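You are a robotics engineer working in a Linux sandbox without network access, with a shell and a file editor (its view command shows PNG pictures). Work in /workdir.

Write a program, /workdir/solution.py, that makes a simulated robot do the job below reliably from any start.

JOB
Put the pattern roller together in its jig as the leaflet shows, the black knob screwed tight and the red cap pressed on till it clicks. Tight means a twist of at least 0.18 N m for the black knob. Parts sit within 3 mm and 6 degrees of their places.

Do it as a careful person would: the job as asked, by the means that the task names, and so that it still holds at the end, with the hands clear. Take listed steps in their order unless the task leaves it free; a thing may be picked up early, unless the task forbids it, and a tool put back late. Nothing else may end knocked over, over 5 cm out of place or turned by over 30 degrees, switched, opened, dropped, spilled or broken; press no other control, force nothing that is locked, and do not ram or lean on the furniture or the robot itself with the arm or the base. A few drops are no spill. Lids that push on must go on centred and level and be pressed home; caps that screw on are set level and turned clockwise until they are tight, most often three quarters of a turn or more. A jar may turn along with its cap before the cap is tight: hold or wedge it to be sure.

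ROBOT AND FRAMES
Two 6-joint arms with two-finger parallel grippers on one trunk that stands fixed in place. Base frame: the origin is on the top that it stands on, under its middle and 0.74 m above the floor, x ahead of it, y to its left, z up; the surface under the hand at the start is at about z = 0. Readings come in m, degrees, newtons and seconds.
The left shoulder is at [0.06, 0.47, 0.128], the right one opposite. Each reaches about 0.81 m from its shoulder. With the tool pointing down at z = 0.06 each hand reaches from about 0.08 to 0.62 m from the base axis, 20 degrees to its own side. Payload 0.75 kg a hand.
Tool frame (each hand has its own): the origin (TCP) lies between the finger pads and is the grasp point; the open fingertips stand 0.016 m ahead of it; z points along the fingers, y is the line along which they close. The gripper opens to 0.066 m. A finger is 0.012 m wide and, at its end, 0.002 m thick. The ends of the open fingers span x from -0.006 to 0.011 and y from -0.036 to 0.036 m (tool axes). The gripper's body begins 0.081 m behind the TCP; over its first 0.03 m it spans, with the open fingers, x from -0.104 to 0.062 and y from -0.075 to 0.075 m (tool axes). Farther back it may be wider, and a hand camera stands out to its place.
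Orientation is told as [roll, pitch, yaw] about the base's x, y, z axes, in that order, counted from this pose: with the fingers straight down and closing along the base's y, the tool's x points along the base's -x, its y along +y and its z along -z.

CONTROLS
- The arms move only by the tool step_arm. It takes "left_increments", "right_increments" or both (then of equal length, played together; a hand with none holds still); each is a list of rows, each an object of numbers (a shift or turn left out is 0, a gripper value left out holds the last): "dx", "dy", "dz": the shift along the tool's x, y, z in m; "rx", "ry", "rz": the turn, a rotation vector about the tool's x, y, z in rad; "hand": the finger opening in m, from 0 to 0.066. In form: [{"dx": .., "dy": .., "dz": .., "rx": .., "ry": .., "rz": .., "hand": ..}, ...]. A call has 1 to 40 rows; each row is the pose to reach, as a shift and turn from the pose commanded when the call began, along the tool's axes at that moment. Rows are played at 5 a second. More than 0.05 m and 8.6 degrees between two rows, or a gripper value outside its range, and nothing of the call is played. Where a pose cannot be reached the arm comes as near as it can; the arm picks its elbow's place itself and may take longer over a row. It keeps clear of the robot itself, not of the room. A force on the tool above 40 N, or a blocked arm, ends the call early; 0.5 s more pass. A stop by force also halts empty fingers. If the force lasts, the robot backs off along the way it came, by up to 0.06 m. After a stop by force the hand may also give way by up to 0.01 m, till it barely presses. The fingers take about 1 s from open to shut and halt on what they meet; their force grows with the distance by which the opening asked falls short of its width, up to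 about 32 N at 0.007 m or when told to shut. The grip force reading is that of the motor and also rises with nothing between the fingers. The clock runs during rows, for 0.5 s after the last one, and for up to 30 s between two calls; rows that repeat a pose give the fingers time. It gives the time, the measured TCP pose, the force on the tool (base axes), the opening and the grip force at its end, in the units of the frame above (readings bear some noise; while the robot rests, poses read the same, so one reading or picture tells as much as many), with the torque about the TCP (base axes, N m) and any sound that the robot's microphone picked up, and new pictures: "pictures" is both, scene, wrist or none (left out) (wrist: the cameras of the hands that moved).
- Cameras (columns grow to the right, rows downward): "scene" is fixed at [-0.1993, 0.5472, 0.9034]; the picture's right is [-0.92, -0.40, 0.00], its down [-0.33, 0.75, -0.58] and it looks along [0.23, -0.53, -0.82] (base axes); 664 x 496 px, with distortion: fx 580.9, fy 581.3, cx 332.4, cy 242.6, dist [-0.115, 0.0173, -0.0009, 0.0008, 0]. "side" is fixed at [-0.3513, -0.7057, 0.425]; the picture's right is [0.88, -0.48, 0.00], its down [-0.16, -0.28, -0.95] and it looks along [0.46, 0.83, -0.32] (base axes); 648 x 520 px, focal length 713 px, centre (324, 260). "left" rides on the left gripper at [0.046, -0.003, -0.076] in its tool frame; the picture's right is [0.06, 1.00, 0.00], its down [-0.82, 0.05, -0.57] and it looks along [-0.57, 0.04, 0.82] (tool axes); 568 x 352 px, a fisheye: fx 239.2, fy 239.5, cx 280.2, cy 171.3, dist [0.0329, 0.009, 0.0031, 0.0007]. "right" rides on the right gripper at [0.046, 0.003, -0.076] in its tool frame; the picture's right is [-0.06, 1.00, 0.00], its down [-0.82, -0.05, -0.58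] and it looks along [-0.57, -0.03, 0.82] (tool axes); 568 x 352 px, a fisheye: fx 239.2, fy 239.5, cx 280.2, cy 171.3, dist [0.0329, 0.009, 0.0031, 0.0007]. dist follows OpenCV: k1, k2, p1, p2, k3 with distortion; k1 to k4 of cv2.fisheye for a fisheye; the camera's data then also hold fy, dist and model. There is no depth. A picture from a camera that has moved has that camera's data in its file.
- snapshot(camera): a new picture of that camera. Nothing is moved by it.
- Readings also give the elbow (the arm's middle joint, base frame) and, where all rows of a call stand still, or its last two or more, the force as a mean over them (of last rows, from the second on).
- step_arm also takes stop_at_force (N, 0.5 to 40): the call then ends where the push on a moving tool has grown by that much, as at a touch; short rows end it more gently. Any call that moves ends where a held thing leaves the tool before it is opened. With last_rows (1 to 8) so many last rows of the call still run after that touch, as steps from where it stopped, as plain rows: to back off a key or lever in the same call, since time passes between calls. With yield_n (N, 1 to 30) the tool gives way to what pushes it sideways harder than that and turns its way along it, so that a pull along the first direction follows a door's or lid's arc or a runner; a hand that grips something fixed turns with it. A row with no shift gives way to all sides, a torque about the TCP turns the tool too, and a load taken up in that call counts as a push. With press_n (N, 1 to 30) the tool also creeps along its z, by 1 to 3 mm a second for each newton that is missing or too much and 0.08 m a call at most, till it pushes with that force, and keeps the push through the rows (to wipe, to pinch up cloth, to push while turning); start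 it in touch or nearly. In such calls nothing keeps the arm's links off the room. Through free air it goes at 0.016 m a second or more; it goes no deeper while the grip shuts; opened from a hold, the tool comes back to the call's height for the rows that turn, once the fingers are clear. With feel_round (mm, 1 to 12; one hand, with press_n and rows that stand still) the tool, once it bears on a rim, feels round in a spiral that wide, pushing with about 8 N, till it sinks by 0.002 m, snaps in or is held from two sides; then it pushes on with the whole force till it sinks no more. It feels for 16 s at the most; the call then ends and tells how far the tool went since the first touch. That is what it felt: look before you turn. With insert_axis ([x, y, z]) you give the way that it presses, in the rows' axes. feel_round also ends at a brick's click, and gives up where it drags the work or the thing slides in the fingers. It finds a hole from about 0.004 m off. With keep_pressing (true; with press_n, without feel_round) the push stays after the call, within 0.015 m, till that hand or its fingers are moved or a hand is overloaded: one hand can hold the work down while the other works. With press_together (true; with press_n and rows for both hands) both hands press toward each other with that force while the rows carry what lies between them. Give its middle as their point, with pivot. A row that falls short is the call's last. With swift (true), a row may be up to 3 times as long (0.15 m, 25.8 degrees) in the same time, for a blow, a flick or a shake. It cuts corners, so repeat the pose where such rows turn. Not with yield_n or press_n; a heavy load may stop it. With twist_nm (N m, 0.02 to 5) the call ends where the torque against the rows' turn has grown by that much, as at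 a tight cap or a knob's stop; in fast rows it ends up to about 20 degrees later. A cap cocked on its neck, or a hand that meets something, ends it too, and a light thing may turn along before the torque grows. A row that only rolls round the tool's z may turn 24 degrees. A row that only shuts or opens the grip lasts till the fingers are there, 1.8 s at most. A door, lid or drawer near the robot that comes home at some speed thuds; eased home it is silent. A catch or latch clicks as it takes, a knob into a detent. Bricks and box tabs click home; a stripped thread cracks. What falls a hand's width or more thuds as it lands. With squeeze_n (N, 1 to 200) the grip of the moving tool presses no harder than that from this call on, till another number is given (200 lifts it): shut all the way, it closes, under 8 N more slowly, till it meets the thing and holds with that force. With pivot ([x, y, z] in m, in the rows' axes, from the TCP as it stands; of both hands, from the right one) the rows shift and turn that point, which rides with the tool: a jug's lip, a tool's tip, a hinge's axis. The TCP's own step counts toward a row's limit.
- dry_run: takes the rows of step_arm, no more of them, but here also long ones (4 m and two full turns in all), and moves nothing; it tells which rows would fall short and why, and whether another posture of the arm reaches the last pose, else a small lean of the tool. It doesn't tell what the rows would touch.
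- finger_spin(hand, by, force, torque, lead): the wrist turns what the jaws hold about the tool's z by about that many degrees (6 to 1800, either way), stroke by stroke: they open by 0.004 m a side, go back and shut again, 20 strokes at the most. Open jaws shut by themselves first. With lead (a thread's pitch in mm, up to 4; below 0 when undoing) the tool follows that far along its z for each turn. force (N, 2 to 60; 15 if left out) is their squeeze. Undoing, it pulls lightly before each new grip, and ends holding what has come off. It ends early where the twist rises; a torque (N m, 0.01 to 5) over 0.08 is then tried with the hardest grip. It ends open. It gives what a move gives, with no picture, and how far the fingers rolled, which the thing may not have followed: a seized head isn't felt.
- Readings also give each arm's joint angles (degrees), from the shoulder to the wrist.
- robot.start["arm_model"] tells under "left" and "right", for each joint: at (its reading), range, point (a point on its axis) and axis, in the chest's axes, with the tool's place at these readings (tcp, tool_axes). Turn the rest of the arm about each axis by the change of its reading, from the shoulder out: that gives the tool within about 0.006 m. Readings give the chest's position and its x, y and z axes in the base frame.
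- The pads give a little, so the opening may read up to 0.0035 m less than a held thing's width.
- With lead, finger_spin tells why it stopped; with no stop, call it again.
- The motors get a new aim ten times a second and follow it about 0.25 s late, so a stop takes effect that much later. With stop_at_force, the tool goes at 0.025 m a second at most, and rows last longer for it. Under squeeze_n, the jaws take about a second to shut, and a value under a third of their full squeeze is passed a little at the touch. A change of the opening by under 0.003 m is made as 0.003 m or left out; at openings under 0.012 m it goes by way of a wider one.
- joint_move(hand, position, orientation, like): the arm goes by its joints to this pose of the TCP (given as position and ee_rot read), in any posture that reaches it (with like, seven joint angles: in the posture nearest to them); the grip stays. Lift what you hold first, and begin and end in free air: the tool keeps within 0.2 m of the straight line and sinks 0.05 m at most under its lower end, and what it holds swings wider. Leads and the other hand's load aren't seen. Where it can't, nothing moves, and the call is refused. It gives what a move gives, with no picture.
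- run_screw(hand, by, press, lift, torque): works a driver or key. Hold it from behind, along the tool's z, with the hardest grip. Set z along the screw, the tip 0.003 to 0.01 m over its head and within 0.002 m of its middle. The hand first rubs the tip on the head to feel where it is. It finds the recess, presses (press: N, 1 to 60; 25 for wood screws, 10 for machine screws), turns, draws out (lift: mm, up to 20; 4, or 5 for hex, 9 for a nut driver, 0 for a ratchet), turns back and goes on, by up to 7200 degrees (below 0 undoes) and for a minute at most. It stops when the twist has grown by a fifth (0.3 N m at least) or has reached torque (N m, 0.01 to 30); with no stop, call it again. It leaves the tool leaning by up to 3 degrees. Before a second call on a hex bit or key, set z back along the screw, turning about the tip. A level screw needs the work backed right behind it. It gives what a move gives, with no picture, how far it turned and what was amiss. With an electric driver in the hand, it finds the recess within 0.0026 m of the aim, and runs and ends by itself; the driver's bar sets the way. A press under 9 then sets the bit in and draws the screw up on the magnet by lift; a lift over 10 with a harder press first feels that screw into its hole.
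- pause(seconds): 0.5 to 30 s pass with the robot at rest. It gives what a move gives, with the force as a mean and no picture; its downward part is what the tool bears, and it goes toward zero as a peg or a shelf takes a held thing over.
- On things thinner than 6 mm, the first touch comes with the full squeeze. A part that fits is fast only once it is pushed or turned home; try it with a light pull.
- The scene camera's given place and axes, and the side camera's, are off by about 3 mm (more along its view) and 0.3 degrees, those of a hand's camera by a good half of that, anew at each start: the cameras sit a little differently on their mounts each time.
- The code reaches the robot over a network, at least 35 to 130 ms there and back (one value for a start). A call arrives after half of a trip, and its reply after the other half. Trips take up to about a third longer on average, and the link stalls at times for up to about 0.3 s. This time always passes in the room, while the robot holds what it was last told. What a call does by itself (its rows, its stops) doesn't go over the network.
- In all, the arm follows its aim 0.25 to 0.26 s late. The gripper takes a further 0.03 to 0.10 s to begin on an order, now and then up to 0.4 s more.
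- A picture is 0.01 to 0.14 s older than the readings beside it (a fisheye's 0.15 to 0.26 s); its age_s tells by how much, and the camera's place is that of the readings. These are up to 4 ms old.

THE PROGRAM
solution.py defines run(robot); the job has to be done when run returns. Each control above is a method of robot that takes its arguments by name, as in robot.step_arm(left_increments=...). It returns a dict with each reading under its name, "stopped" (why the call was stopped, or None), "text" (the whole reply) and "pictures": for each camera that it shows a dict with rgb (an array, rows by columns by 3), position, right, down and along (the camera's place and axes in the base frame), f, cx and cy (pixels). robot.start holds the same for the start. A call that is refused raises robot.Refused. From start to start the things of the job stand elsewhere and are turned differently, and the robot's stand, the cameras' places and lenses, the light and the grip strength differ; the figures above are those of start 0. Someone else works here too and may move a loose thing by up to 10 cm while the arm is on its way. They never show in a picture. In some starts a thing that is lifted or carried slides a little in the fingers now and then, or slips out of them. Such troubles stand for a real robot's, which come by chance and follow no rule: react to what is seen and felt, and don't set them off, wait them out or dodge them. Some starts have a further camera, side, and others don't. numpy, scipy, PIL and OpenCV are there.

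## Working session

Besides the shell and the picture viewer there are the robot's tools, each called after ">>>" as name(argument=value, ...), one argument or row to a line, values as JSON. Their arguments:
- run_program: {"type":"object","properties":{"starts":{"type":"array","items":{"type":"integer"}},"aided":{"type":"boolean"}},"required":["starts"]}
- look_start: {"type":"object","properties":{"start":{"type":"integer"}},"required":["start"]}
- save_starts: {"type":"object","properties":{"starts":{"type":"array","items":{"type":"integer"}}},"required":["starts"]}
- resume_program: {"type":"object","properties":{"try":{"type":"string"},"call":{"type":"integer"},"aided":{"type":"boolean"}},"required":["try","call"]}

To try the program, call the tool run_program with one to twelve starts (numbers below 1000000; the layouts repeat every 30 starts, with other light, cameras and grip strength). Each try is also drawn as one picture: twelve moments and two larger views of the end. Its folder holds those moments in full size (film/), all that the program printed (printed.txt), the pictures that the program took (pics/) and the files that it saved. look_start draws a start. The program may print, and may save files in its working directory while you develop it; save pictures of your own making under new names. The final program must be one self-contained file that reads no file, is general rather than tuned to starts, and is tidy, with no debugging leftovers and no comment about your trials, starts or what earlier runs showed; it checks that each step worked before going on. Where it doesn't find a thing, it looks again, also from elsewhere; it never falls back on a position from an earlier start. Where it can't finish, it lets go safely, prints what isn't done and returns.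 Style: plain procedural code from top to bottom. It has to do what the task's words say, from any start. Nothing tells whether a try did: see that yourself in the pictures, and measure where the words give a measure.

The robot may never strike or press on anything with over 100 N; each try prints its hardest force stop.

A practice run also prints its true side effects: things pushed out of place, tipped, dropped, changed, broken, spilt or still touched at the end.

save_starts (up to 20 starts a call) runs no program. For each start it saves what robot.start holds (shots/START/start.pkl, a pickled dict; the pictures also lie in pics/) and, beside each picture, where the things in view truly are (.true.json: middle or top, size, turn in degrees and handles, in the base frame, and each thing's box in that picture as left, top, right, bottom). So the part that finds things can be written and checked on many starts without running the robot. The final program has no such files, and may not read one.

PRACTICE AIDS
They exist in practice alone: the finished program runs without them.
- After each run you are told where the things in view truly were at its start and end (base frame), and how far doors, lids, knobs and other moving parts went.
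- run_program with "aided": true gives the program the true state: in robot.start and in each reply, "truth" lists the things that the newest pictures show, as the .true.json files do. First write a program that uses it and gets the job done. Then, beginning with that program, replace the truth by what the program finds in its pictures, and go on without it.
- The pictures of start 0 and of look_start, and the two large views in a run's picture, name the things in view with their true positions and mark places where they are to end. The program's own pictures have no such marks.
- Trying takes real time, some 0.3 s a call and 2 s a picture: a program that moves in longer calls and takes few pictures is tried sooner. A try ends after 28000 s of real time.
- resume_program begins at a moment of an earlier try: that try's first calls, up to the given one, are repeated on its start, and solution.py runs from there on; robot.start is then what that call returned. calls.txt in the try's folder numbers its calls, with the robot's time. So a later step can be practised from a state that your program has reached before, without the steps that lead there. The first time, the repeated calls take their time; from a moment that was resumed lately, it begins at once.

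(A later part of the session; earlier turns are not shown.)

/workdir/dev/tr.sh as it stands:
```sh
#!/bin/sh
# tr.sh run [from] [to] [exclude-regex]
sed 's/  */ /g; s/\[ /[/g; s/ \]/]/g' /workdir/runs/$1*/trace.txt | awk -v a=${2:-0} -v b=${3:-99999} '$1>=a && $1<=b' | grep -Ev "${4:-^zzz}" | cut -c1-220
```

```bash
cd /workdir; ls; wc -l src/*.py; sh dev/tr.sh 022 0 999 'mv r F|mv l F' | tail -80
```

```text
dev
pics
runs
shots
solution.py
src
start0
   44 src/00_head.py
   77 src/10_geometry.py
   96 src/20_shapes.py
   74 src/25_things.py
  181 src/30_vision.py
  203 src/40_belief.py
  209 src/50_motion.py
   99 src/60_plan.py
   68 src/70_find.py
  192 src/80_work.py
   62 src/85_fasten.py
   95 src/90_run.py
 1400 total
316 STEP red cap
317 survey [('red cap', [88, -159, 10], 0.93), ('knob', [86, -238, 7], 0.9)]
318 dry every row is in reach
318 plan {'pitch': -10.0, 'swing': 0.0, 'gap': 0.029, 'yaw': -0.019}
319 part True 0.98/59 [87.2 -158.3 9.1 0. -0.1 0.]
320 part True 0.98/59 [86.9 -158.4 7.7 0.1 -0. 0.]
326 load True ['0.96/27', '0.96/27'] [1.4 0. 5.4] up [-9.3 -0.3] yaw -90.3 gap 0.0168
327 load True ['1.00/27', '1.00/27'] [1.4 0.1 5.4] up [-9.2 -0.2] yaw -90.3 gap 0.0168
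327 jig True 1.00/47 [124.9 23.8 -0.4 0. 0.1 1.]
328 load True ['0.85/23', '0.85/23'] [1.5 0. 5.4] up [-9.3 -0.1] yaw -90.3 gap 0.0168
328 jig True 1.00/35 [124.8 23.9 -0.4 0. 0.1 1.]
334 mv r c [124.1 82.5 141.1] miss [0.9 -0.6 -0.2] 0.2 F [1.7, 9.2, 0.7] foot [0.8 56.3 119.3 -0.2 0. -0.2]
335 mv r c [124.1 82.5 138.1] miss [-0.6 -0.6 -0.2] 0.1 F [2.0, 7.8, 0.5] foot [-0.6 56.5 116.3 0. -0.1 0.]
336 mv r c [124.1 82.5 135.1] miss [-0.4 -0.2 -0.6] 0.3 F [-1.0, 0.1, 4.9] foot [-0.4 56.8 112.9 -0.1 -0.1 0.2]
337 mv r c [124.1 82.5 132.7] miss [-0.3 -0.1 1.6] 0.1 F [-1.0, -1.7, 4.8] foot [-0.4 56.9 112.7 0. 0.1 -0.]
338 TEXT step_arm None ['heard: snap']
338 mv r c [124.1 82.5 130.5] miss [0. 0.1 2.9] 0.3 F [0.5, 2.9, 11.1] foot [-0. 57.3 111.7 0.3 0.1 -0.2]
339 mv r c [124.1 82.5 129.1] miss [-0.2 -0.1 4.2] 0.5 F [-0.1, -1.2, 10.4] foot [-0.2 57.2 111.7 0.5 -0. -0.]
340 mv r c [124.1 82.5 124.9] miss [-0.2 0. 8.3] 0.8 F [0.5, 1.0, 13.7] foot [-0.2 57.4 111.6 0.8 -0. 0.]
341 mv r c [124.1 82.5 132.2] miss [-0.2 0.3 1.2] 0.1 F [-1.7, -11.5, 0.1] foot [-0.3 57.3 111.8 0. 0. 0.1]
341 load True ['0.80/12', '0.90/26'] [1.8 -0. 6.6] up [-9.2 -0.] yaw -90.4 gap 0.0168
341 jig True 1.00/33 [124.8 24.1 -0.4 0. 0.1 1.]
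343 jig True 0.84/42 [124.6 24.4 -0.4 0. 0.1 0.9]
343 PLACED red cap True 0.92/55 [0.2 56.7 111. 0.1 0.1 -0.]
350 mv r c [123.9 80.3 127.6] miss [0.4 0.8 4.1] 0.3 F [-1.3, -0.6, 8.7] 
351 mv r c [123.9 80.2 131.6] miss [0.4 0.5 -0.] 0.2 F [0.2, 0.4, 5.9] 
353 CHECKPOINT t=650.8 wall=216
353 STEP knob
354 survey [('knob', [85, -238, 7], 0.92)]
355 dry every row is in reach
355 plan {'pitch': 0.0, 'swing': 0.0, 'gap': 0.043, 'yaw': -0.015}
356 part True 0.93/117 [84.7 -238.7 8.3 0.1 0. -0.]
357 part True 0.95/120 [84.8 -239.1 7.6 0.2 0. -0.]
362 load True ['0.93/76', '0.92/76'] [-4.5 -0.1 4.4] up [0.7 0.1] yaw -90.1 gap 0.0294
363 load True ['0.90/74', '0.90/74'] [-4.5 -0.1 4.5] up [0.7 -0.] yaw -90.1 gap 0.0294
363 jig True 0.96/79 [124.5 24.7 -0.4 0. 0.1 1.]
364 load True ['0.84/69', '0.84/68'] [-4.5 -0.1 4.5] up [0.6 -0.] yaw -90.1 gap 0.0294
364 jig True 0.99/79 [124.5 25.3 -0.4 0. 0.1 0.9]
369 mv r c [125.7 -33.3 135.] miss [-0.1 0.8 1.7] 0.2 F [0.8, 3.8, 3.1] foot [-0.1 -57.2 116.6 0.1 0.1 -0.]
370 mv r c [125.6 -33.3 132.] miss [0. 0.8 4.5] 0.2 F [0.6, 1.5, 10.1] foot [0. -57.1 116.4 0.2 0.1 -0.]
371 mv r c [125.6 -33.3 129.] miss [0. 0.8 7.5] 0.3 F [-0.4, -0.1, 12.4] foot [0. -57.1 116.4 0.3 0. -0.]
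372 roll 90 False 0.09 0.0294 [125. -31.7 136.3]
374 jig True 0.91/100 [123.8 25.8 -0.3 0. 0.1 0.9]
374 PLACED knob True 0.85/107 [0.4 -57.7 115.3 -0.3 -0.7 -0.]
378 roll 20 False 0.05 0.0435 [125.5 -32.1 131.2]
381 roll 159 False 0.12 0.0294 [125.2 -31.7 130.5]
384 roll 159 False 0.09 0.0308 [125. -31.7 129.9]
387 roll 159 False 0.09 0.0297 [125.1 -32.4 129.2]
390 roll 159 False 0.07 0.0301 [125.8 -33. 128.8]
393 roll 159 False 0.11 0.0306 [125.5 -32.7 128.8]
396 roll 159 False 0.1 0.0294 [125.5 -32.6 128.4]
399 roll 159 False 0.11 0.0308 [125.6 -33.1 128.]
402 roll 159 False 0.11 0.0297 [125.5 -32.5 128.2]
405 roll 159 False 0.08 0.0301 [125.3 -32.3 128.2]
408 roll 159 False 0.09 0.0306 [125.6 -33.1 127.8]
411 roll 159 False 0.07 0.0294 [125.4 -33. 128.4]
414 roll 159 False 0.09 0.0308 [125.5 -33. 128.]
417 roll 160 False 0.1 0.0297 [125.9 -33.3 128.]
420 TEXT step_arm stopped in row 4 (right hand): the torque grew by the amount asked; the commanded pose is now the measured one ['stopped in row 4 (right hand): the torque grew by the amount asked; the commanded pose is
420 roll 159 True -0.2 0.0299 [126.2 -33.6 127.8]
421 roll 4 False 0.21 0.0297 [125.6 -33.6 128.1]
422 roll 4 False 0.3 0.0297 [125.7 -33.4 128.]
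423 roll 4 False 0.32 0.0294 [125.7 -33.3 128.]
424 roll 4 False 0.34 0.0294 [125.7 -33.2 128.]
425 roll 4 False 0.41 0.0294 [125.7 -33.2 128.]
430 CHECKPOINT t=824.9 wall=808
432 PRINT left []
432 WALL 812 {'step_armP': (15, 88), 'dry_run': (2, 1), 'step_arm': (98, 647), 'joint_move': (1, 1)}
```

```bash
cd /workdir; cat src/00_head.py src/10_geometry.py src/20_shapes.py src/25_things.py
```

```text
"""Puts the pattern roller together in its jig, with both arms and their hand cameras."""
from types import SimpleNamespace

import cv2
import numpy as np
from scipy.linalg import block_diag
from scipy.spatial.transform import Rotation

MM = 0.001
DEG = np.pi / 180

# Measures of the roller in mm, in the jig's frame. A pin is its place along the frame and the height of its tip.
AXLE, INK_PIN, POST = (57, 119), (17, 109), (-58, 117)
FRAME_TOP = 31
CORE_TOP = 95

# The leaflet: part, arm, place along the frame, height where it meets its pin, height of its seat,
# and how high above its foot the fingertips take it.
LEAFLET = [
    ('collar', 'left', AXLE[0], AXLE[1], FRAME_TOP, 2.3),
    ('core', 'right', AXLE[0], AXLE[1], 39, 35),
    ('blue ring', 'left', AXLE[0], CORE_TOP, 39, 3.3),
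    ('orange ring', 'left', AXLE[0], CORE_TOP, 53, 3.3),
    ('teal ring', 'left', AXLE[0], CORE_TOP, 67, 3.3),
    ('red ring', 'left', AXLE[0], CORE_TOP, 81, 3.3),
    ('collar', 'left', AXLE[0], AXLE[1], CORE_TOP, 2.3),
    ('grip', 'right', POST[0], POST[1], FRAME_TOP, 48),
    ('ink roller', 'right', INK_PIN[0], INK_PIN[1], FRAME_TOP, 46),
    ('side plate', 'right', 0, AXLE[1], 103, -4),
    ('red cap', 'right', AXLE[0], AXLE[1], 109, 4),
    ('knob', 'right', POST[0], POST[1], 115, 4.5),
]

# Heights in m: what a loose part may stand on, and where the foot of a carried part travels.
TABLE, BOARD, BATTENS, JIG_TOP = 0.0, 0.008, 0.016, 0.030
TRAVEL = 0.145

TIGHT = 0.24  # N m: the twist that the knob gets, well over the 0.18 that is asked


class Setback(Exception):
    """A step did not go as it should."""


# ---------------------------------------------------------------- poses and arm kinematics

inv = np.linalg.inv
norm = np.linalg.norm


def turn(vector):
    return cv2.Rodrigues(np.asarray(vector, float))[0]


def pose(position=(0, 0, 0), rotation=np.eye(3)):
    result = np.eye(4)
    result[:3, :3], result[:3, 3] = rotation, position
    return result


def shift(x=0.0, y=0.0, z=0.0, yaw=0.0):
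    return pose((x, y, z), turn((0, 0, yaw)))


def motion(step):
    """The pose that a shift and a rotation vector describe."""
    return pose(step[:3], turn(step[3:]))


def step_of(transform):
    return np.r_[transform[:3, 3], Rotation.from_matrix(transform[:3, :3]).as_rotvec()]


def carry(transform, points):
    return np.asarray(points) @ transform[:3, :3].T + transform[:3, 3]


def yaw_of(transform):
    return np.arctan2(transform[1, 0], transform[0, 0])


def upright(transform):
    return shift(*transform[:3, 3], yaw_of(transform))


def wrap(angle, period=2 * np.pi):
    return (angle + period / 2) % period - period / 2


def spread(*sigmas):
    """Covariance of a pose from three deviations in mm and three in degrees."""
    return np.diag(np.square(np.array(sigmas, float) * [MM, MM, MM, DEG, DEG, DEG]))


def tool_axes(roll, pitch, yaw):
    return Rotation.from_euler('xyz', (roll, pitch, yaw), degrees=True).as_matrix() @ np.diag([-1.0, 1.0, -1.0])


def forward(arm, joints):
    """The tool's pose at these joint angles, and its Jacobian."""
    chain, axes, points = np.eye(4), [], []
    for axis, point, angle in zip(arm.axes, arm.points, joints - arm.zero):
        axes.append(chain[:3, :3] @ axis)
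        points.append(carry(chain, point))
        rotation = turn(axis * angle)
        chain = chain @ pose(point - rotation @ point, rotation)
    tool = chain @ arm.tool_at_zero
    return tool, np.vstack([np.cross(axes, tool[:3, 3] - points).T, np.transpose(axes)])


def inverse(arm, target, joints):
    for _ in range(30):
        tool, jacobian = forward(arm, joints)
        error = step_of(pose(target[:3, 3] - tool[:3, 3], target[:3, :3] @ tool[:3, :3].T))
        if norm(error) < 1e-6:
            break
        change = np.linalg.solve(jacobian.T @ jacobian + 1e-6 * np.eye(6), jacobian.T @ error)
        joints = joints + change * min(1, 0.3 / norm(change))
    return joints


# ---------------------------------------------------------------- shapes of the things
# A shape is a list of convex solids (to tell what hides what) and a table of short edge pieces:
# point, direction, the normals of the two faces that meet there, whether the crease shows,
# the colour step that is expected across it (zeros where any will do) and by how many pixels it shows inward.

ANY = (0, 0, 0, 0)
BRIGHTER = (0.58, 0.58, 0.58, 0)


def pieces(starts, ends, first, second, crease, contrast, spacing):
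    rows = []
    for a, b, one, two in zip(starts, ends, first, second):
        length = norm(b - a)
        count = max(1, int(length / spacing))
        for share in (np.arange(count) + 0.5) / count:
            rows.append(np.r_[a + share * (b - a), (b - a) / length, one, two, crease, contrast])
    return rows


def circle(radius, z, y=0.0):
    angles = np.linspace(0, 2 * np.pi, int(20 + 1.6 * radius), endpoint=False)
    return np.c_[radius * np.cos(angles), y + radius * np.sin(angles), z + 0 * angles] * MM


def oblong(half_x, half_y, z):
    return np.array([(half_x, half_y, z), (-half_x, half_y, z), (-half_x, -half_y, z), (half_x, -half_y, z)]) * MM


def solid(loops, creases=(-1,), contrast=ANY, spacing=2.5 * MM):
    """A convex solid through outlines that are given from the bottom up."""
    loops, up = np.array(loops), np.tile((0.0, 0.0, 1.0), (len(loops[0]), 1))
    onward = np.roll(loops, -1, 1)
    walls = np.cross(onward[:-1] - loops[:-1], loops[1:] - loops[:-1])
    faces = np.concatenate([[-up], walls / norm(walls, axis=2, keepdims=True), [up]])
    rows = []
    for level, loop in enumerate(loops):
        shows = level - len(loops) in creases
        rows += pieces(loop, onward[level], faces[level], faces[level + 1], shows, contrast, spacing)
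        if level and norm(loop[0] - loops[level - 1, 0]) > 3 * MM:
            rows += pieces(loops[level - 1], loop, faces[level], np.roll(faces[level], 1, 0), 0, contrast, spacing)
    anchors = np.concatenate([loops[:1], loops])
    planes = np.c_[faces.reshape(-1, 3), np.sum(faces * anchors, 2).ravel()]
    return SimpleNamespace(edges=np.array(rows), planes=[planes[len(up) - 1:1 - len(up)]])


def lathed(profile, y=0.0, **options):
    unit = circle(max(radius for radius, _ in profile), 0)
    return solid([unit * radius * MM / unit[0, 0] + (0, y * MM, z * MM) for radius, z in profile], **options)


def hole(loop, contrast=ANY):
    up = np.tile((0.0, 0.0, 1.0), (len(loop), 1))
    return SimpleNamespace(edges=np.array(pieces(np.roll(loop, -1, 0), loop, up, up, 1, contrast, 2.5 * MM)), planes=[])


def pierced(body, loops):
    """A convex body with a chamfered hole through it, whose outlines are given from the bottom up."""
    bore = solid([loop[::-1] for loop in loops], creases=(-2,), spacing=1.8 * MM)
    walls = bore.planes[0][1:-1].reshape(len(loops) - 1, -1, 4)
    return SimpleNamespace(edges=np.vstack([body.edges, bore.edges]),
                           planes=[np.vstack([body.planes[0], side]) for side in walls.transpose(1, 0, 2)])


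def joined(*parts):
    return SimpleNamespace(edges=np.vstack([part.edges for part in parts]),
                           planes=[planes for part in parts for planes in part.planes])


def hidden(shape, points, eye, margin):
    """Which points lie behind the shape, grown by the margin, as seen from the eye (all in its frame)."""
    result = np.zeros(len(points), bool)
    for planes in shape.planes:
        height = points @ planes[:, :3].T - planes[:, 3] - margin
        rate = (eye - points) @ planes[:, :3].T
        with np.errstate(divide='ignore', invalid='ignore'):
            crossing = -height / rate
        enter = np.where(rate < 0, crossing, 0).max(1)
        leave = np.where(rate >= 0, crossing, 1).min(1)
        result |= np.maximum(enter, 0) < np.minimum(leave, 1)
    return result


def visible_edges(shape, eye):
    """The edge pieces that show from the eye, each with the direction that leads off its face."""
    edges = shape.edges
    first = np.sum((eye - edges[:, :3]) * edges[:, 6:9], 1) > 0
    second = np.sum((eye - edges[:, :3]) * edges[:, 9:12], 1) > 0
    keep = (first != second) | (first & (edges[:, 12] > 0))
    edges = edges[keep]
    outward = np.where(second[keep, None], np.cross(edges[:, 3:6], edges[:, 9:12]), -np.cross(edges[:, 3:6], edges[:, 6:9]))
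    flipped = np.sum(outward * (edges[:, 6:9] - edges[:, 9:12]), 1) * np.where(second[keep], 1, -1) < -1e-9
    outward[flipped] *= -1
    clear = ~hidden(shape, edges[:, :3], eye, -0.2 * MM)
    return edges[clear, :3], edges[clear, 3:6], outward[clear], edges[clear, 13:]


def pin_shape(y, top):
    pin = lathed([(3, FRAME_TOP), (3, top - 1), (2, top)], y, creases=(), spacing=3.5 * MM)
    pin.edges = pin.edges[pin.edges[:, 2] > (FRAME_TOP + 1) * MM]
    return pin


def jig_shape():
    frame = solid([oblong(18, 75, 30), oblong(18, 75, FRAME_TOP)], contrast=(0.15, 0.45, 0.88, 0.5), spacing=3.5 * MM)
    frame.edges = frame.edges[frame.edges[:, 2] > 30.5 * MM]
    block = solid([oblong(55, 95, 0), oblong(55, 95, 30)], creases=(), contrast=(1.0, 0, -1.2, 0), spacing=6 * MM)
    return joined(frame, block, *(pin_shape(*pin) for pin in (AXLE, INK_PIN, POST)))


def fingers_shape(gap):
    tips = []
    for side in (-1, 1):
        loops = [oblong(16.0, 7.7, -24) + (0.65 * MM, side * (gap / 2 + 11.5 * MM), 0),
                 oblong(4.95, 0.85, 16.2) + (3.75 * MM, side * (gap / 2 + 0.8 * MM), 0)]
        tips.append(solid(loops, creases=(), contrast=(-0.58, -0.58, -0.58, 0), spacing=1.5 * MM))
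        tips[-1].edges = tips[-1].edges[tips[-1].edges[:, 2] > -20 * MM]
    return joined(*tips)


def kind(shape, face, width, height, colour, leeway, period=0, flats=0):
    """A sort of thing: its shape with the origin under its middle, the outlines of its top and that top's colour.

    It fits the same way every period degrees and can be gripped every flats degrees; 0 stands for any angle."""
    return SimpleNamespace(shape=shape, face=face, width=width * MM, height=height * MM, looks=[(colour, leeway)],
                           period=period * DEG, flats=flats * DEG)


def ring_kind(colour):
    body = lathed([(25.3, 0), (25, 13), (24, 14)], creases=(-2,))
    body.edges = body.edges[np.abs(body.edges[:, 2] - 13 * MM) < 0.01 * MM]
    bore = [oblong(half, half, z) for half, z in ((10.75, 0), (9.25, 2), (9.25, 12.8), (10.75, 14))]
    return kind(pierced(body, bore), [circle(25, 14), oblong(9.8, 9.8, 14)], 51, 14, colour, (0.3, 0.22, 0.8), 90)


def round_kind(profile, bore, colour, leeway, *more):
    radius, height = profile[-1]
    face = [circle(radius, height)] + [circle(bore, height)] * (bore > 0)
    shape = joined(lathed(profile, spacing=2 * MM), *(hole(loop, BRIGHTER) for loop in face[1:]), *more)
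    return kind(shape, face, 2 * max(radius for radius, _ in profile), height, colour, leeway)


def all_kinds():
    core = [oblong(7.8, 7.8, 56), circle(3.2, 56)]
    plate = [oblong(18, 75, 6)] + [circle(3.75, 6, y) for y, _ in (AXLE, INK_PIN, POST)]
    kinds = {
        'jig': kind(jig_shape(), [oblong(55, 95, 30), oblong(18, 75, 30)], 110, 30, (0.38, -0.25, 0), (0.15, 0.13, 0.6), 360),
        'blue ring': ring_kind((-0.45, 0.6, -0.5)),
        'orange ring': ring_kind((0.52, -0.58, 0)),
        'teal ring': ring_kind((-1.1, 0, -0.3)),
        'red ring': ring_kind((0.95, 0, -0.2)),
        'collar': round_kind([(11.5, 0), (11.6, 7.4), (11.1, 8)], 4.3, (0.2, -0.7, 0), (0.13, 0.27, 1.0)),
        'core': kind(joined(solid([oblong(9, 9, 0), oblong(9, 9, 54), core[0]]), hole(core[1], BRIGHTER)),
                     core, 18, 56, (0.02, -0.04, 0.4), (0.1, 0.1, 0.4), 90, 90),
        'grip': round_kind([(14, 0), (14, 68), (11, 72)], 3.75, (0.24, -0.34, 0.05), (0.1, 0.13, 0.5)),
        'ink roller': round_kind([(8, 64), (8, 71)], 3.5, (0.02, -0.04, 0.4), (0.1, 0.1, 0.4), lathed([(13, 7), (13, 64)])),
        'side plate': kind(joined(solid([oblong(18, 75, 0), plate[0]]), *(hole(loop, BRIGHTER) for loop in plate[1:])),
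                           plate, 36, 6, (0, 0, 0.3), (0.12, 0.12, 1.0), 360, 180),
        'red cap': round_kind([(8.55, 0.8), (8.7, 14.2)], 0, (0.8, -0.12, -0.2), (0.3, 0.18, 0.8)),
        'knob': round_kind([(15.7, 5.2), (15.7, 15.7), (14, 18)], 4.1, (0, 0, -0.6), (0.15, 0.15, 0.9)),
    }
    kinds['ink roller'].width = 26 * MM
    kinds['collar'].looks.append(((0.03, -0.15, 0.55), (0.1, 0.25, 0.25)))  # brass that mirrors a lamp
    return kinds


KINDS = all_kinds()
HOLD = shift(3.75 * MM, 0, 16 * MM)  # the point of the tool where the fingertips bear on a part
CORNER = np.array([-1.2, 0, 16.2]) * MM  # the corner of the fingertips that is lowest when they lean toward the camera's side
```

```bash
cd /workdir; cat src/30_vision.py src/40_belief.py
```

```text
# ---------------------------------------------------------------- fitting shapes to pictures

EDGE_NOISE = 0.4
EDGE_COUNT = 40


def project(lens, points):
    """Pixels of points that are given in the frame of a fisheye camera."""
    radius = np.hypot(points[..., 0], points[..., 1]) + 1e-12
    angle = np.arctan2(radius, points[..., 2])
    scale = angle * np.polyval([*lens['dist'][::-1], 1], angle ** 2) / radius
    return points[..., :2] * scale[..., None] * (lens['f'], lens['fy']) + (lens['cx'], lens['cy'])


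def sample(image, pixels, border=cv2.BORDER_REPLICATE):
    pixels = np.float32(pixels)
    return cv2.remap(image, pixels[..., 0], pixels[..., 1], cv2.INTER_LINEAR, borderMode=border)


def edge_profiles(view, shape, placed, reach, screens):
    """Edge strength across every visible piece of a shape, and how each piece moves with the shape's pose."""
    points, along, outward, contrast = visible_edges(shape, inv(placed)[:3, 3])
    seen = carry(placed, points)
    pixels = project(view.lens, seen)
    keep = sample(view.clear, pixels[None], cv2.BORDER_CONSTANT)[0] > 0.99 if len(pixels) else np.zeros(0, bool)
    for other, where in screens:
        keep &= ~hidden(other, carry(inv(where), seen), inv(where)[:3, 3], 0.8 * MM)
    if keep.sum() < 8:
        return None
    points, along, outward, contrast, pixels = points[keep], along[keep], outward[keep], contrast[keep], pixels[keep]
    slopes = np.stack([project(view.lens, carry(placed, points + 1e-5 * axis)) - pixels for axis in np.eye(3)], 2) / 1e-5
    tangent = np.einsum('nij,nj->ni', slopes, along)
    tangent /= norm(tangent, axis=1, keepdims=True) + 1e-9
    normal = tangent[:, ::-1] * (1, -1)
    normal *= np.sign(np.einsum('ni,nij,nj->n', normal, slopes, outward))[:, None]
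    gradient = np.einsum('ni,nij->nj', normal, slopes)
    pixels, contrast = pixels - contrast[:, 3:] * normal, contrast[:, :3]
    offsets = np.arange(-reach - 1, reach + 1.1, 0.5)
    line = pixels[:, None] + offsets[:, None] * normal[:, None]
    colours = np.mean([sample(view.image, line + aside * tangent[:, None]) for aside in (-1.2, 0, 1.2)], 0)
    change = colours[:, :-2] - colours[:, 2:]
    strength = np.where(contrast.any(1)[:, None], np.einsum('nmc,nc->nm', change, contrast), norm(change, axis=2))
    padded = np.pad(colours.mean(2), ((0, 0), (1, 1)), 'edge')
    peak = (strength[:, 1:-1] >= strength[:, :-2]) & (strength[:, 1:-1] > strength[:, 2:])
    bend = strength[:, :-2] - 2 * strength[:, 1:-1] + strength[:, 2:]
    place = offsets[2:-2] + 0.25 * (strength[:, :-2] - strength[:, 2:]) / np.minimum(bend, -1e-6) * peak
    relative = (strength[:, 1:-1] - 2.5) / (padded[:, 3:-3] + 40)
    weight = peak * np.sqrt(np.clip(relative / 0.25, 0, 1)) * sample(view.clear, line[:, 2:-2], cv2.BORDER_CONSTANT)
    return SimpleNamespace(place=place, weight=weight, jacobian=np.c_[gradient, np.cross(points, gradient)],
                           points=points, pixels=pixels, normal=normal)


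def fit(view, shape, guess, covariance, screens=()):
    """The pose of a shape in the camera's frame: a search within the covariance, then least squares.

    Gives the pose, the information that the picture holds on it, and the share of its edges that were found."""
    random = np.random.default_rng(0)
    root, stiffness, placed = np.linalg.cholesky(covariance), inv(covariance), guess
    lost = SimpleNamespace(pose=guess, information=np.zeros((6, 6)), share=0.0, count=0)
    edges = edge_profiles(view, shape, placed, 2, screens)
    if edges is None:
        return lost
    doubt = np.sqrt(np.mean(np.sum((edges.jacobian @ root) ** 2, 1)))
    while doubt > 0.6:
        reach = int(min(3 * doubt + 3, 40))
        edges = edge_profiles(view, shape, placed, reach, screens)
        if edges is None:
            return lost
        grid = np.arange(-reach, reach + 0.1, 0.5)
        blur = max(0.7, doubt / 3.5)
        score = (edges.weight[:, :, None] * np.exp(-0.5 * ((grid[:, None] - grid) / blur) ** 2)).max(1)
        steps = np.r_[np.zeros((1, 6)), random.normal(size=(2500, 6)) @ root.T]
        index = np.clip(np.rint(2 * (steps @ edges.jacobian.T + reach)).astype(int), 0, len(grid) - 1)
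        strayed = steps + step_of(inv(guess) @ placed)
        merit = 40 * score[np.arange(len(score)), index].mean(1) - 0.5 * np.sum(strayed @ stiffness * strayed, 1)
        placed = placed @ motion(steps[merit.argmax()])
        known = edges.jacobian.T @ edges.jacobian / len(score)
        root = np.linalg.cholesky(inv(inv(root @ root.T) + known / (0.35 * doubt) ** 2))
        doubt = np.sqrt(np.mean(np.sum((edges.jacobian @ root) ** 2, 1)))
    for width in (1.5, 1.1, 0.8, 0.6, 0.6):
        edges = edge_profiles(view, shape, placed, 4, screens)
        if edges is None:
            return lost
        rows = np.arange(len(edges.place))
        best = (edges.weight * np.exp(-0.5 * (edges.place / (1.5 * width)) ** 2)).argmax(1)
        miss, found = edges.place[rows, best], edges.weight[rows, best]
        weight = found / (1 + (miss / width) ** 2) ** 2
        weight = weight / (EDGE_NOISE ** 2 * max(1, weight.sum() / EDGE_COUNT))
        information = edges.jacobian.T * weight @ edges.jacobian
        pull = edges.jacobian.T @ (weight * miss) - stiffness @ step_of(inv(guess) @ placed)
        placed = placed @ motion(np.linalg.solve(information + stiffness, pull))
    good = (np.abs(miss) < 1.0) & (found > 0.25)
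    return SimpleNamespace(pose=placed, information=information, share=good.mean(), count=int(good.sum()),
                           edges=edges, miss=miss, found=found)


def clear_part(lens, mount, gap):
    """1 where a hand's picture shows the room, 0 on the fingers and outside the lens's circle."""
    wedge = [(9, 0, 16), (-1, 0, 16), (9, 2, 16), (-1, 2, 16), (-27, 7, -58), (22, 7, -58), (21, 27, -46), (-22, 27, -46)]
    root = [(-27, 7, -58), (25, 8, -44), (26, 22, -46), (25, 27, -55), (20, 30, -72), (-27, 30, -72), (20, 8, -72)]
    clear = np.zeros(lens['rgb'].shape[:2], np.float32)
    cv2.circle(clear, (int(lens['cx']), int(lens['cy'])), 276, 1.0, -1)
    clear[[0, 1, -2, -1]] = 0
    fingers = np.zeros(clear.shape, np.uint8)
    shares = np.linspace(0, 1, 6)[:, None, None, None]
    for side in (-1, 1):
        for corners in (wedge, root):
            corners = (np.array(corners) * MM + (0, gap / 2, 0)) * (1, side, 1)
            points = (shares * corners[:, None] + (1 - shares) * corners).reshape(-1, 3)
            pixels = np.rint(project(lens, carry(inv(mount), points))).astype(np.int32)
            cv2.fillConvexPoly(fingers, cv2.convexHull(pixels), 1)
    return clear * (1 - cv2.dilate(fingers, np.ones((7, 7))))


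def view_of(lens, mount, gap):
    """A picture, and its tones: log red over green, log blue over green and log brightness, with grey at zero."""
    image = cv2.GaussianBlur(np.float32(lens['rgb']), (0, 0), 0.6)
    clear = clear_part(lens, mount, gap)
    logs = np.log(cv2.GaussianBlur(image, (0, 0), 0.8) + 10)
    tones = np.dstack([logs[..., 0] - logs[..., 1], logs[..., 2] - logs[..., 1], logs.mean(2)])
    shown = tones[(clear > 0) & (tones[..., 2] > 4)]
    grey = shown[norm(shown[:, :2], axis=1) < 0.17]
    tones -= np.median(grey, 0) if len(grey) > 500 else np.float32((0, 0, 4.8))
    return SimpleNamespace(lens=lens, image=image, clear=clear, tones=tones)


def likeness(tones, sort):
    misses = [np.sum(((tones - colour) / leeway) ** 2, -1) for colour, leeway in sort.looks]
    return np.exp(-0.5 * np.min(misses, 0)).astype(np.float32)


def directions(image):
    """The edges of a picture as doubled angles, so that both of their senses count alike."""
    slope_x, slope_y = (np.atleast_3d(cv2.Sobel(image, cv2.CV_32F, *order)) / 8 for order in ((1, 0), (0, 1)))
    return (slope_x ** 2 - slope_y ** 2).sum(2), (2 * slope_x * slope_y).sum(2), (slope_x ** 2 + slope_y ** 2).sum(2)


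def candidates(view, camera, sort, middle, reach, count):
    """The likeliest poses of a thing that stands near a point, from the picture redrawn as seen from straight above."""
    size = np.abs(sort.face[0][:, :2]).max()
    cell = max(0.8 * MM, size / 45)
    margin = int(norm(sort.face[0][:, :2], axis=1).max() / cell) + 8
    line = np.arange(-int(reach / cell) - margin, int(reach / cell) + margin + 1) * cell
    ground = np.dstack([*np.meshgrid(line, line), np.full((len(line),) * 2, sort.height)]) + middle
    pixels = project(view.lens, carry(inv(camera), ground))
    tones, clear = sample(view.tones, pixels), sample(view.clear, pixels, cv2.BORDER_CONSTANT)
    alike = likeness(tones, sort) * clear
    cosine, sine, power = directions(tones)
    cosine, sine = (part * clear / (power + 0.03 ** 2) for part in (cosine, sine))
    yaws = np.arange(0, sort.period or 1e-3, max(5 * DEG, 3.5 * MM / size))
    scores = []
    for yaw in yaws:
        face = np.zeros((2 * margin + 1,) * 2, np.uint8)
        loops = [np.rint(16 * (carry(shift(yaw=yaw), loop)[:, :2] / cell + margin)).astype(np.int32) for loop in sort.face]
        cv2.fillPoly(face, loops, 1, shift=4)
        around = np.float32(cv2.dilate(face, np.ones((11, 11))) - face)
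        face = np.float32(face)
        rim_cosine, rim_sine, rim = directions(cv2.GaussianBlur(face, (0, 0), 0.7))
        outline = cv2.filter2D(cosine, -1, rim_cosine / rim.sum()) + cv2.filter2D(sine, -1, rim_sine / rim.sum())
        scores.append(outline + cv2.filter2D(alike, -1, face / face.sum() - 0.6 * around / around.sum()))
    scores = np.array(scores)[:, margin:-margin, margin:-margin]
    best, line, poses = scores.max(0), line[margin:-margin], []
    for _ in range(count):
        row, column = np.unravel_index(best.argmax(), best.shape)
        if best[row, column] < 0.25:
            break
        poses.append(shift(middle[0] + line[column], middle[1] + line[row], middle[2], yaws[scores[:, row, column].argmax()]))
        cv2.circle(best, (int(column), int(row)), int(sort.width / 2 / cell), 0, -1)
    return poses


def merit_of(view, sort, result):
    """How well a fit's edges and the colour of its top agree with a sort of thing, from 0 to 1."""
    outer = np.concatenate([sort.face[0] * (share, share, 1) for share in (0.7, 0.8, 0.9)])
    pixels = project(view.lens, carry(result.pose, outer))[None]
    tones = sample(view.tones, pixels)[sample(view.clear, pixels, cv2.BORDER_CONSTANT) > 0.99]
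    if result.count < 12 or not len(tones):
        return 0.0
    return result.share * float(likeness(np.median(tones, 0), sort)) ** 0.25


# ---------------------------------------------------------------- where hand, jig and part truly are
# Each arm keeps a Kalman filter of five times six numbers: the offsets of its joint readings, of its camera on
# the mount and of the jig, the error of the present reading, and the offset of the part that it is going for.

OFFSETS, MOUNT, JIG, READING, PART = (slice(first, first + 6) for first in range(0, 30, 6))
JOINTS = [0, 1, 3, 4, 5, 6]


def make_arm(start, side):
    model, lens = start['arm_model'][side], start['pictures'][side]
    chest = pose(start['chest position'], np.transpose(start['chest axes']))
    axes = np.array(model['axis'])[JOINTS] @ chest[:3, :3].T
    tool = chest @ pose(model['tcp'], Rotation.from_matrix(np.transpose(model['tool_axes'])).as_matrix())
    facing = Rotation.from_matrix(np.transpose([lens['right'], lens['down'], lens['along']])).as_matrix()
    zero = np.radians(model['at'])[JOINTS]
    doubt = block_diag(np.eye(6) * (3 * DEG) ** 2, spread(1.5, 1.5, 1.5, 0.25, 0.25, 0.25), np.zeros((18, 18)))
    return SimpleNamespace(side=side, sign=1 if side == 'left' else -1, zero=zero, joints=zero, tool_at_zero=tool,
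                           axes=axes / norm(axes, axis=1, keepdims=True), limits=np.radians(model['range'])[JOINTS],
                           points=carry(chest, np.array(model['point'])[JOINTS]),
                           mount=inv(tool) @ pose(lens['position'], facing), state=np.zeros(30), doubt=doubt,
                           jig=None, part=None, load=None, placed=[], around=[])


def renew(arm, block, doubt):
    arm.state[block], arm.doubt[block], arm.doubt[:, block] = 0, 0, 0
    arm.doubt[block, block] = doubt


def take_reading(arm, reply):
    read = pose(reply[arm.side + '_position'], tool_axes(*reply[arm.side + '_ee_rot']))
    joints = inverse(arm, read, np.radians(reply[arm.side + '_joint angles'])[JOINTS])
    travel = norm(joints - arm.joints)
    if travel > 1e-5:
        arm.doubt[OFFSETS, OFFSETS] += np.eye(6) * travel * (0.1 * DEG) ** 2
        renew(arm, READING, spread(0.15, 0.15, 0.2, 0.07, 0.07, 0.07))
    arm.joints, arm.gap = joints, reply[arm.side + '_finger_gap']


def tool_pose(arm, state=None):
    state = arm.state if state is None else state
    return forward(arm, arm.joints + state[OFFSETS])[0] @ motion(state[READING])


def mount_pose(arm, state=None):
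    return arm.mount @ motion((arm.state if state is None else state)[MOUNT])


def camera_pose(arm, state=None):
    return tool_pose(arm, state) @ mount_pose(arm, state)


def jig_pose(arm, state=None):
    return arm.jig @ motion((arm.state if state is None else state)[JIG])


def part_pose(arm, state=None):
    return arm.part @ motion((arm.state if state is None else state)[PART])


def in_camera(arm, pose_of):
    """Turns a function that gives a pose from a state into one that gives it in the camera's frame."""
    return lambda state: inv(camera_pose(arm, state)) @ pose_of(arm, state)


def slopes_of(predict, state):
    back = inv(predict(state))
    return np.transpose([step_of(back @ predict(state + 1e-4 * unit)) for unit in np.eye(len(state))]) / 1e-4


def expected_doubt(arm, predict, own):
    slopes = slopes_of(predict, arm.state)
    return slopes @ arm.doubt @ slopes.T + own


def learn(arm, predict, own, result):
    """Takes a fit into the filter. predict gives the fitted pose from a state, own is the doubt of that."""
    state = arm.state
    for _ in range(3):
        slopes = slopes_of(predict, state)
        before = slopes @ arm.doubt @ slopes.T + own
        gain = arm.doubt @ slopes.T @ inv(before)
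        state = arm.state + gain @ (step_of(inv(predict(state)) @ result.pose) + slopes @ (state - arm.state))
    after = inv(inv(before) + result.information)
    arm.state, arm.doubt = state, arm.doubt - gain @ (before - after) @ gain.T


def track(arm, view, shape, predict, own, screens=(), share=0.6, count=12):
    """Fits a shape where the filter expects it, and learns from it if enough of its edges show there."""
    result = fit(view, shape, predict(arm.state), expected_doubt(arm, predict, own), screens)
    if result.share < share or result.count < count:
        return False
    learn(arm, predict, own, result)
    return True


def learn_mount(arm, view):
    whole = SimpleNamespace(lens=view.lens, image=view.image, clear=np.ones_like(view.clear))
    return track(arm, whole, fingers_shape(arm.gap), lambda state: inv(mount_pose(arm, state)),
                 spread(0.1, 0.1, 0.1, 0.05, 0.05, 0.05), share=0.7)


def screens_of(arm, jig=True, load=True):
    """What may hide something from the hand's camera, as shapes with their poses in the camera's frame."""
    screens = [(arm.load.sort.shape, inv(mount_pose(arm)) @ arm.load.pose)] if load and arm.load else []
    if arm.jig is not None:
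        seen = inv(camera_pose(arm)) @ jig_pose(arm)
        screens += [(part.sort.shape, seen @ part.pose) for part in arm.placed] + [(KINDS['jig'].shape, seen)] * jig
    return screens


def track_jig(arm, view, pushes=(0.2, 6)):
    """Follows the jig, which may have been pushed by about so many mm."""
    doubt = arm.doubt
    for push in pushes:
        arm.doubt = doubt.copy()
        arm.doubt[JIG, JIG] += spread(push, push, 0, 0, 0, push / 2)
        if track(arm, view, KINDS['jig'].shape, in_camera(arm, jig_pose), spread(0.05, 0.05, 0.1, 0.03, 0.03, 0.03),
                 screens_of(arm, jig=False), count=30):
            return True
    arm.doubt = doubt
    return False


def discover_jig(arm, view, middle, reach):
    """Looks for the jig without knowing where it is, either way round."""
    sort, camera, best = KINDS['jig'], camera_pose(arm), None
    for found in candidates(view, camera, sort, middle, reach, 2):
        for guess in (found, found @ shift(yaw=np.pi)):
            seen = inv(camera) @ guess
            for doubt in (spread(4, 4, 8, 4, 4, 3), spread(2, 2, 4, 3, 3, 1)):
                result = fit(view, sort.shape, seen, doubt, [(part.sort.shape, seen @ part.pose) for part in arm.placed])
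                seen = result.pose
            if result.share > 0.7 and result.count > (best.count if best else 70):
                best = result
    if best:
        arm.jig = upright(camera @ best.pose)
        arm.jig[2, 3] = TABLE
        renew(arm, JIG, spread(20, 20, 1, 0.1, 0.1, 6))
        learn(arm, in_camera(arm, jig_pose), spread(0.5, 0.5, 0.5, 0.3, 0.3, 0.3), best)
    return best is not None


def range_doubt(sort, seen):
    """The doubt of a fit along the line of sight, where half a pixel in size makes millimetres."""
    sight = inv(seen)[:3, 3] - (0, 0, sort.height)
    error = np.r_[sight, 0, 0, 0] * norm(sight) / (200 * sort.width)
    return np.outer(error, error)


def locate(arm, view, sort, middle, reach):
    """Things of a sort that stand near a point and at about its height, the surest first."""
    camera, screens, things = camera_pose(arm), screens_of(arm), []
    for guess in candidates(view, camera, sort, np.array(middle), reach, 3):
        seen = inv(camera) @ guess
        result = fit(view, sort.shape, seen, spread(2, 2, 2, 0.5, 0.5, 5 if sort.period else 0.01), screens)
        things.append(SimpleNamespace(sort=sort, pose=upright(camera @ result.pose), fit=result, merit=merit_of(view, sort, result)))
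    return sorted(things, key=lambda thing: -thing.merit)


def follow_part(arm, thing):
    """Takes a thing that was just located into the filter."""
    arm.part = thing.pose
    renew(arm, PART, spread(10, 10, 6, 0.3, 0.3, 8 if thing.sort.period else 0.01))
    own = spread(0.3, 0.3, 0.3, 0.3, 0.3, 1) + 4 * range_doubt(thing.sort, thing.fit.pose)
    learn(arm, in_camera(arm, part_pose), own, thing.fit)


def track_part(arm, view, sort):
    predict = in_camera(arm, part_pose)
    own = spread(0.15, 0.15, 0.15, 0.3, 0.3, 0.5) + range_doubt(sort, predict(arm.state))
    return track(arm, view, sort.shape, predict, own, screens_of(arm), share=0.5)


def rest_part(arm, supports):
    """Tells the filter that the part stands on the nearest of these heights, if one is near."""
    height = part_pose(arm)[2, 3]
    miss = min((support - height for support in supports), key=abs)
    if abs(miss) < 4.5 * MM:
        index = PART.start + 2
        gain = arm.doubt[index] / (arm.doubt[index, index] + (0.4 * MM) ** 2)
        arm.state, arm.doubt = arm.state + gain * miss, arm.doubt - np.outer(gain, arm.doubt[index])


def see_load(arm, view):
    """Measures how the held part sits between the fingers, where it may have slid down or swung."""
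    load, mount = arm.load, mount_pose(arm)
    seen = inv(mount) @ load.pose
    own = 5 * range_doubt(load.sort, seen)
    slopes = slopes_of(lambda step: HOLD @ motion(step) @ inv(HOLD) @ load.pose, np.zeros(6))
    down = np.r_[tool_pose(arm)[2, :3], 0, 0, 0] * 3 * MM
    best = None
    for slide in (spread(0.15, 0.05, 0.15, 0.1, 0.2, 0.1), spread(1, 0.3, 1, 1, 5, 2) + np.outer(down, down)):
        doubt = load.doubt + slopes @ slide @ slopes.T
        doubt[5, 5] += (slide[2, 2] / load.sort.width ** 2) * (load.sort.flats == 0 < load.sort.period)
        result = fit(view, load.sort.shape, seen, doubt + own, screens_of(arm, load=False))
        if best is None or result.count > best.count * 1.12 + 2:
            best, prior = result, doubt
    if best.share < 0.45 or best.count < 10:
        return False
    gain = prior @ inv(prior + own)
    load.pose = load.pose @ motion(gain @ step_of(inv(seen) @ best.pose))
    load.doubt = prior - gain @ (prior + own - inv(inv(prior + own) + best.information)) @ gain.T
    return True
```

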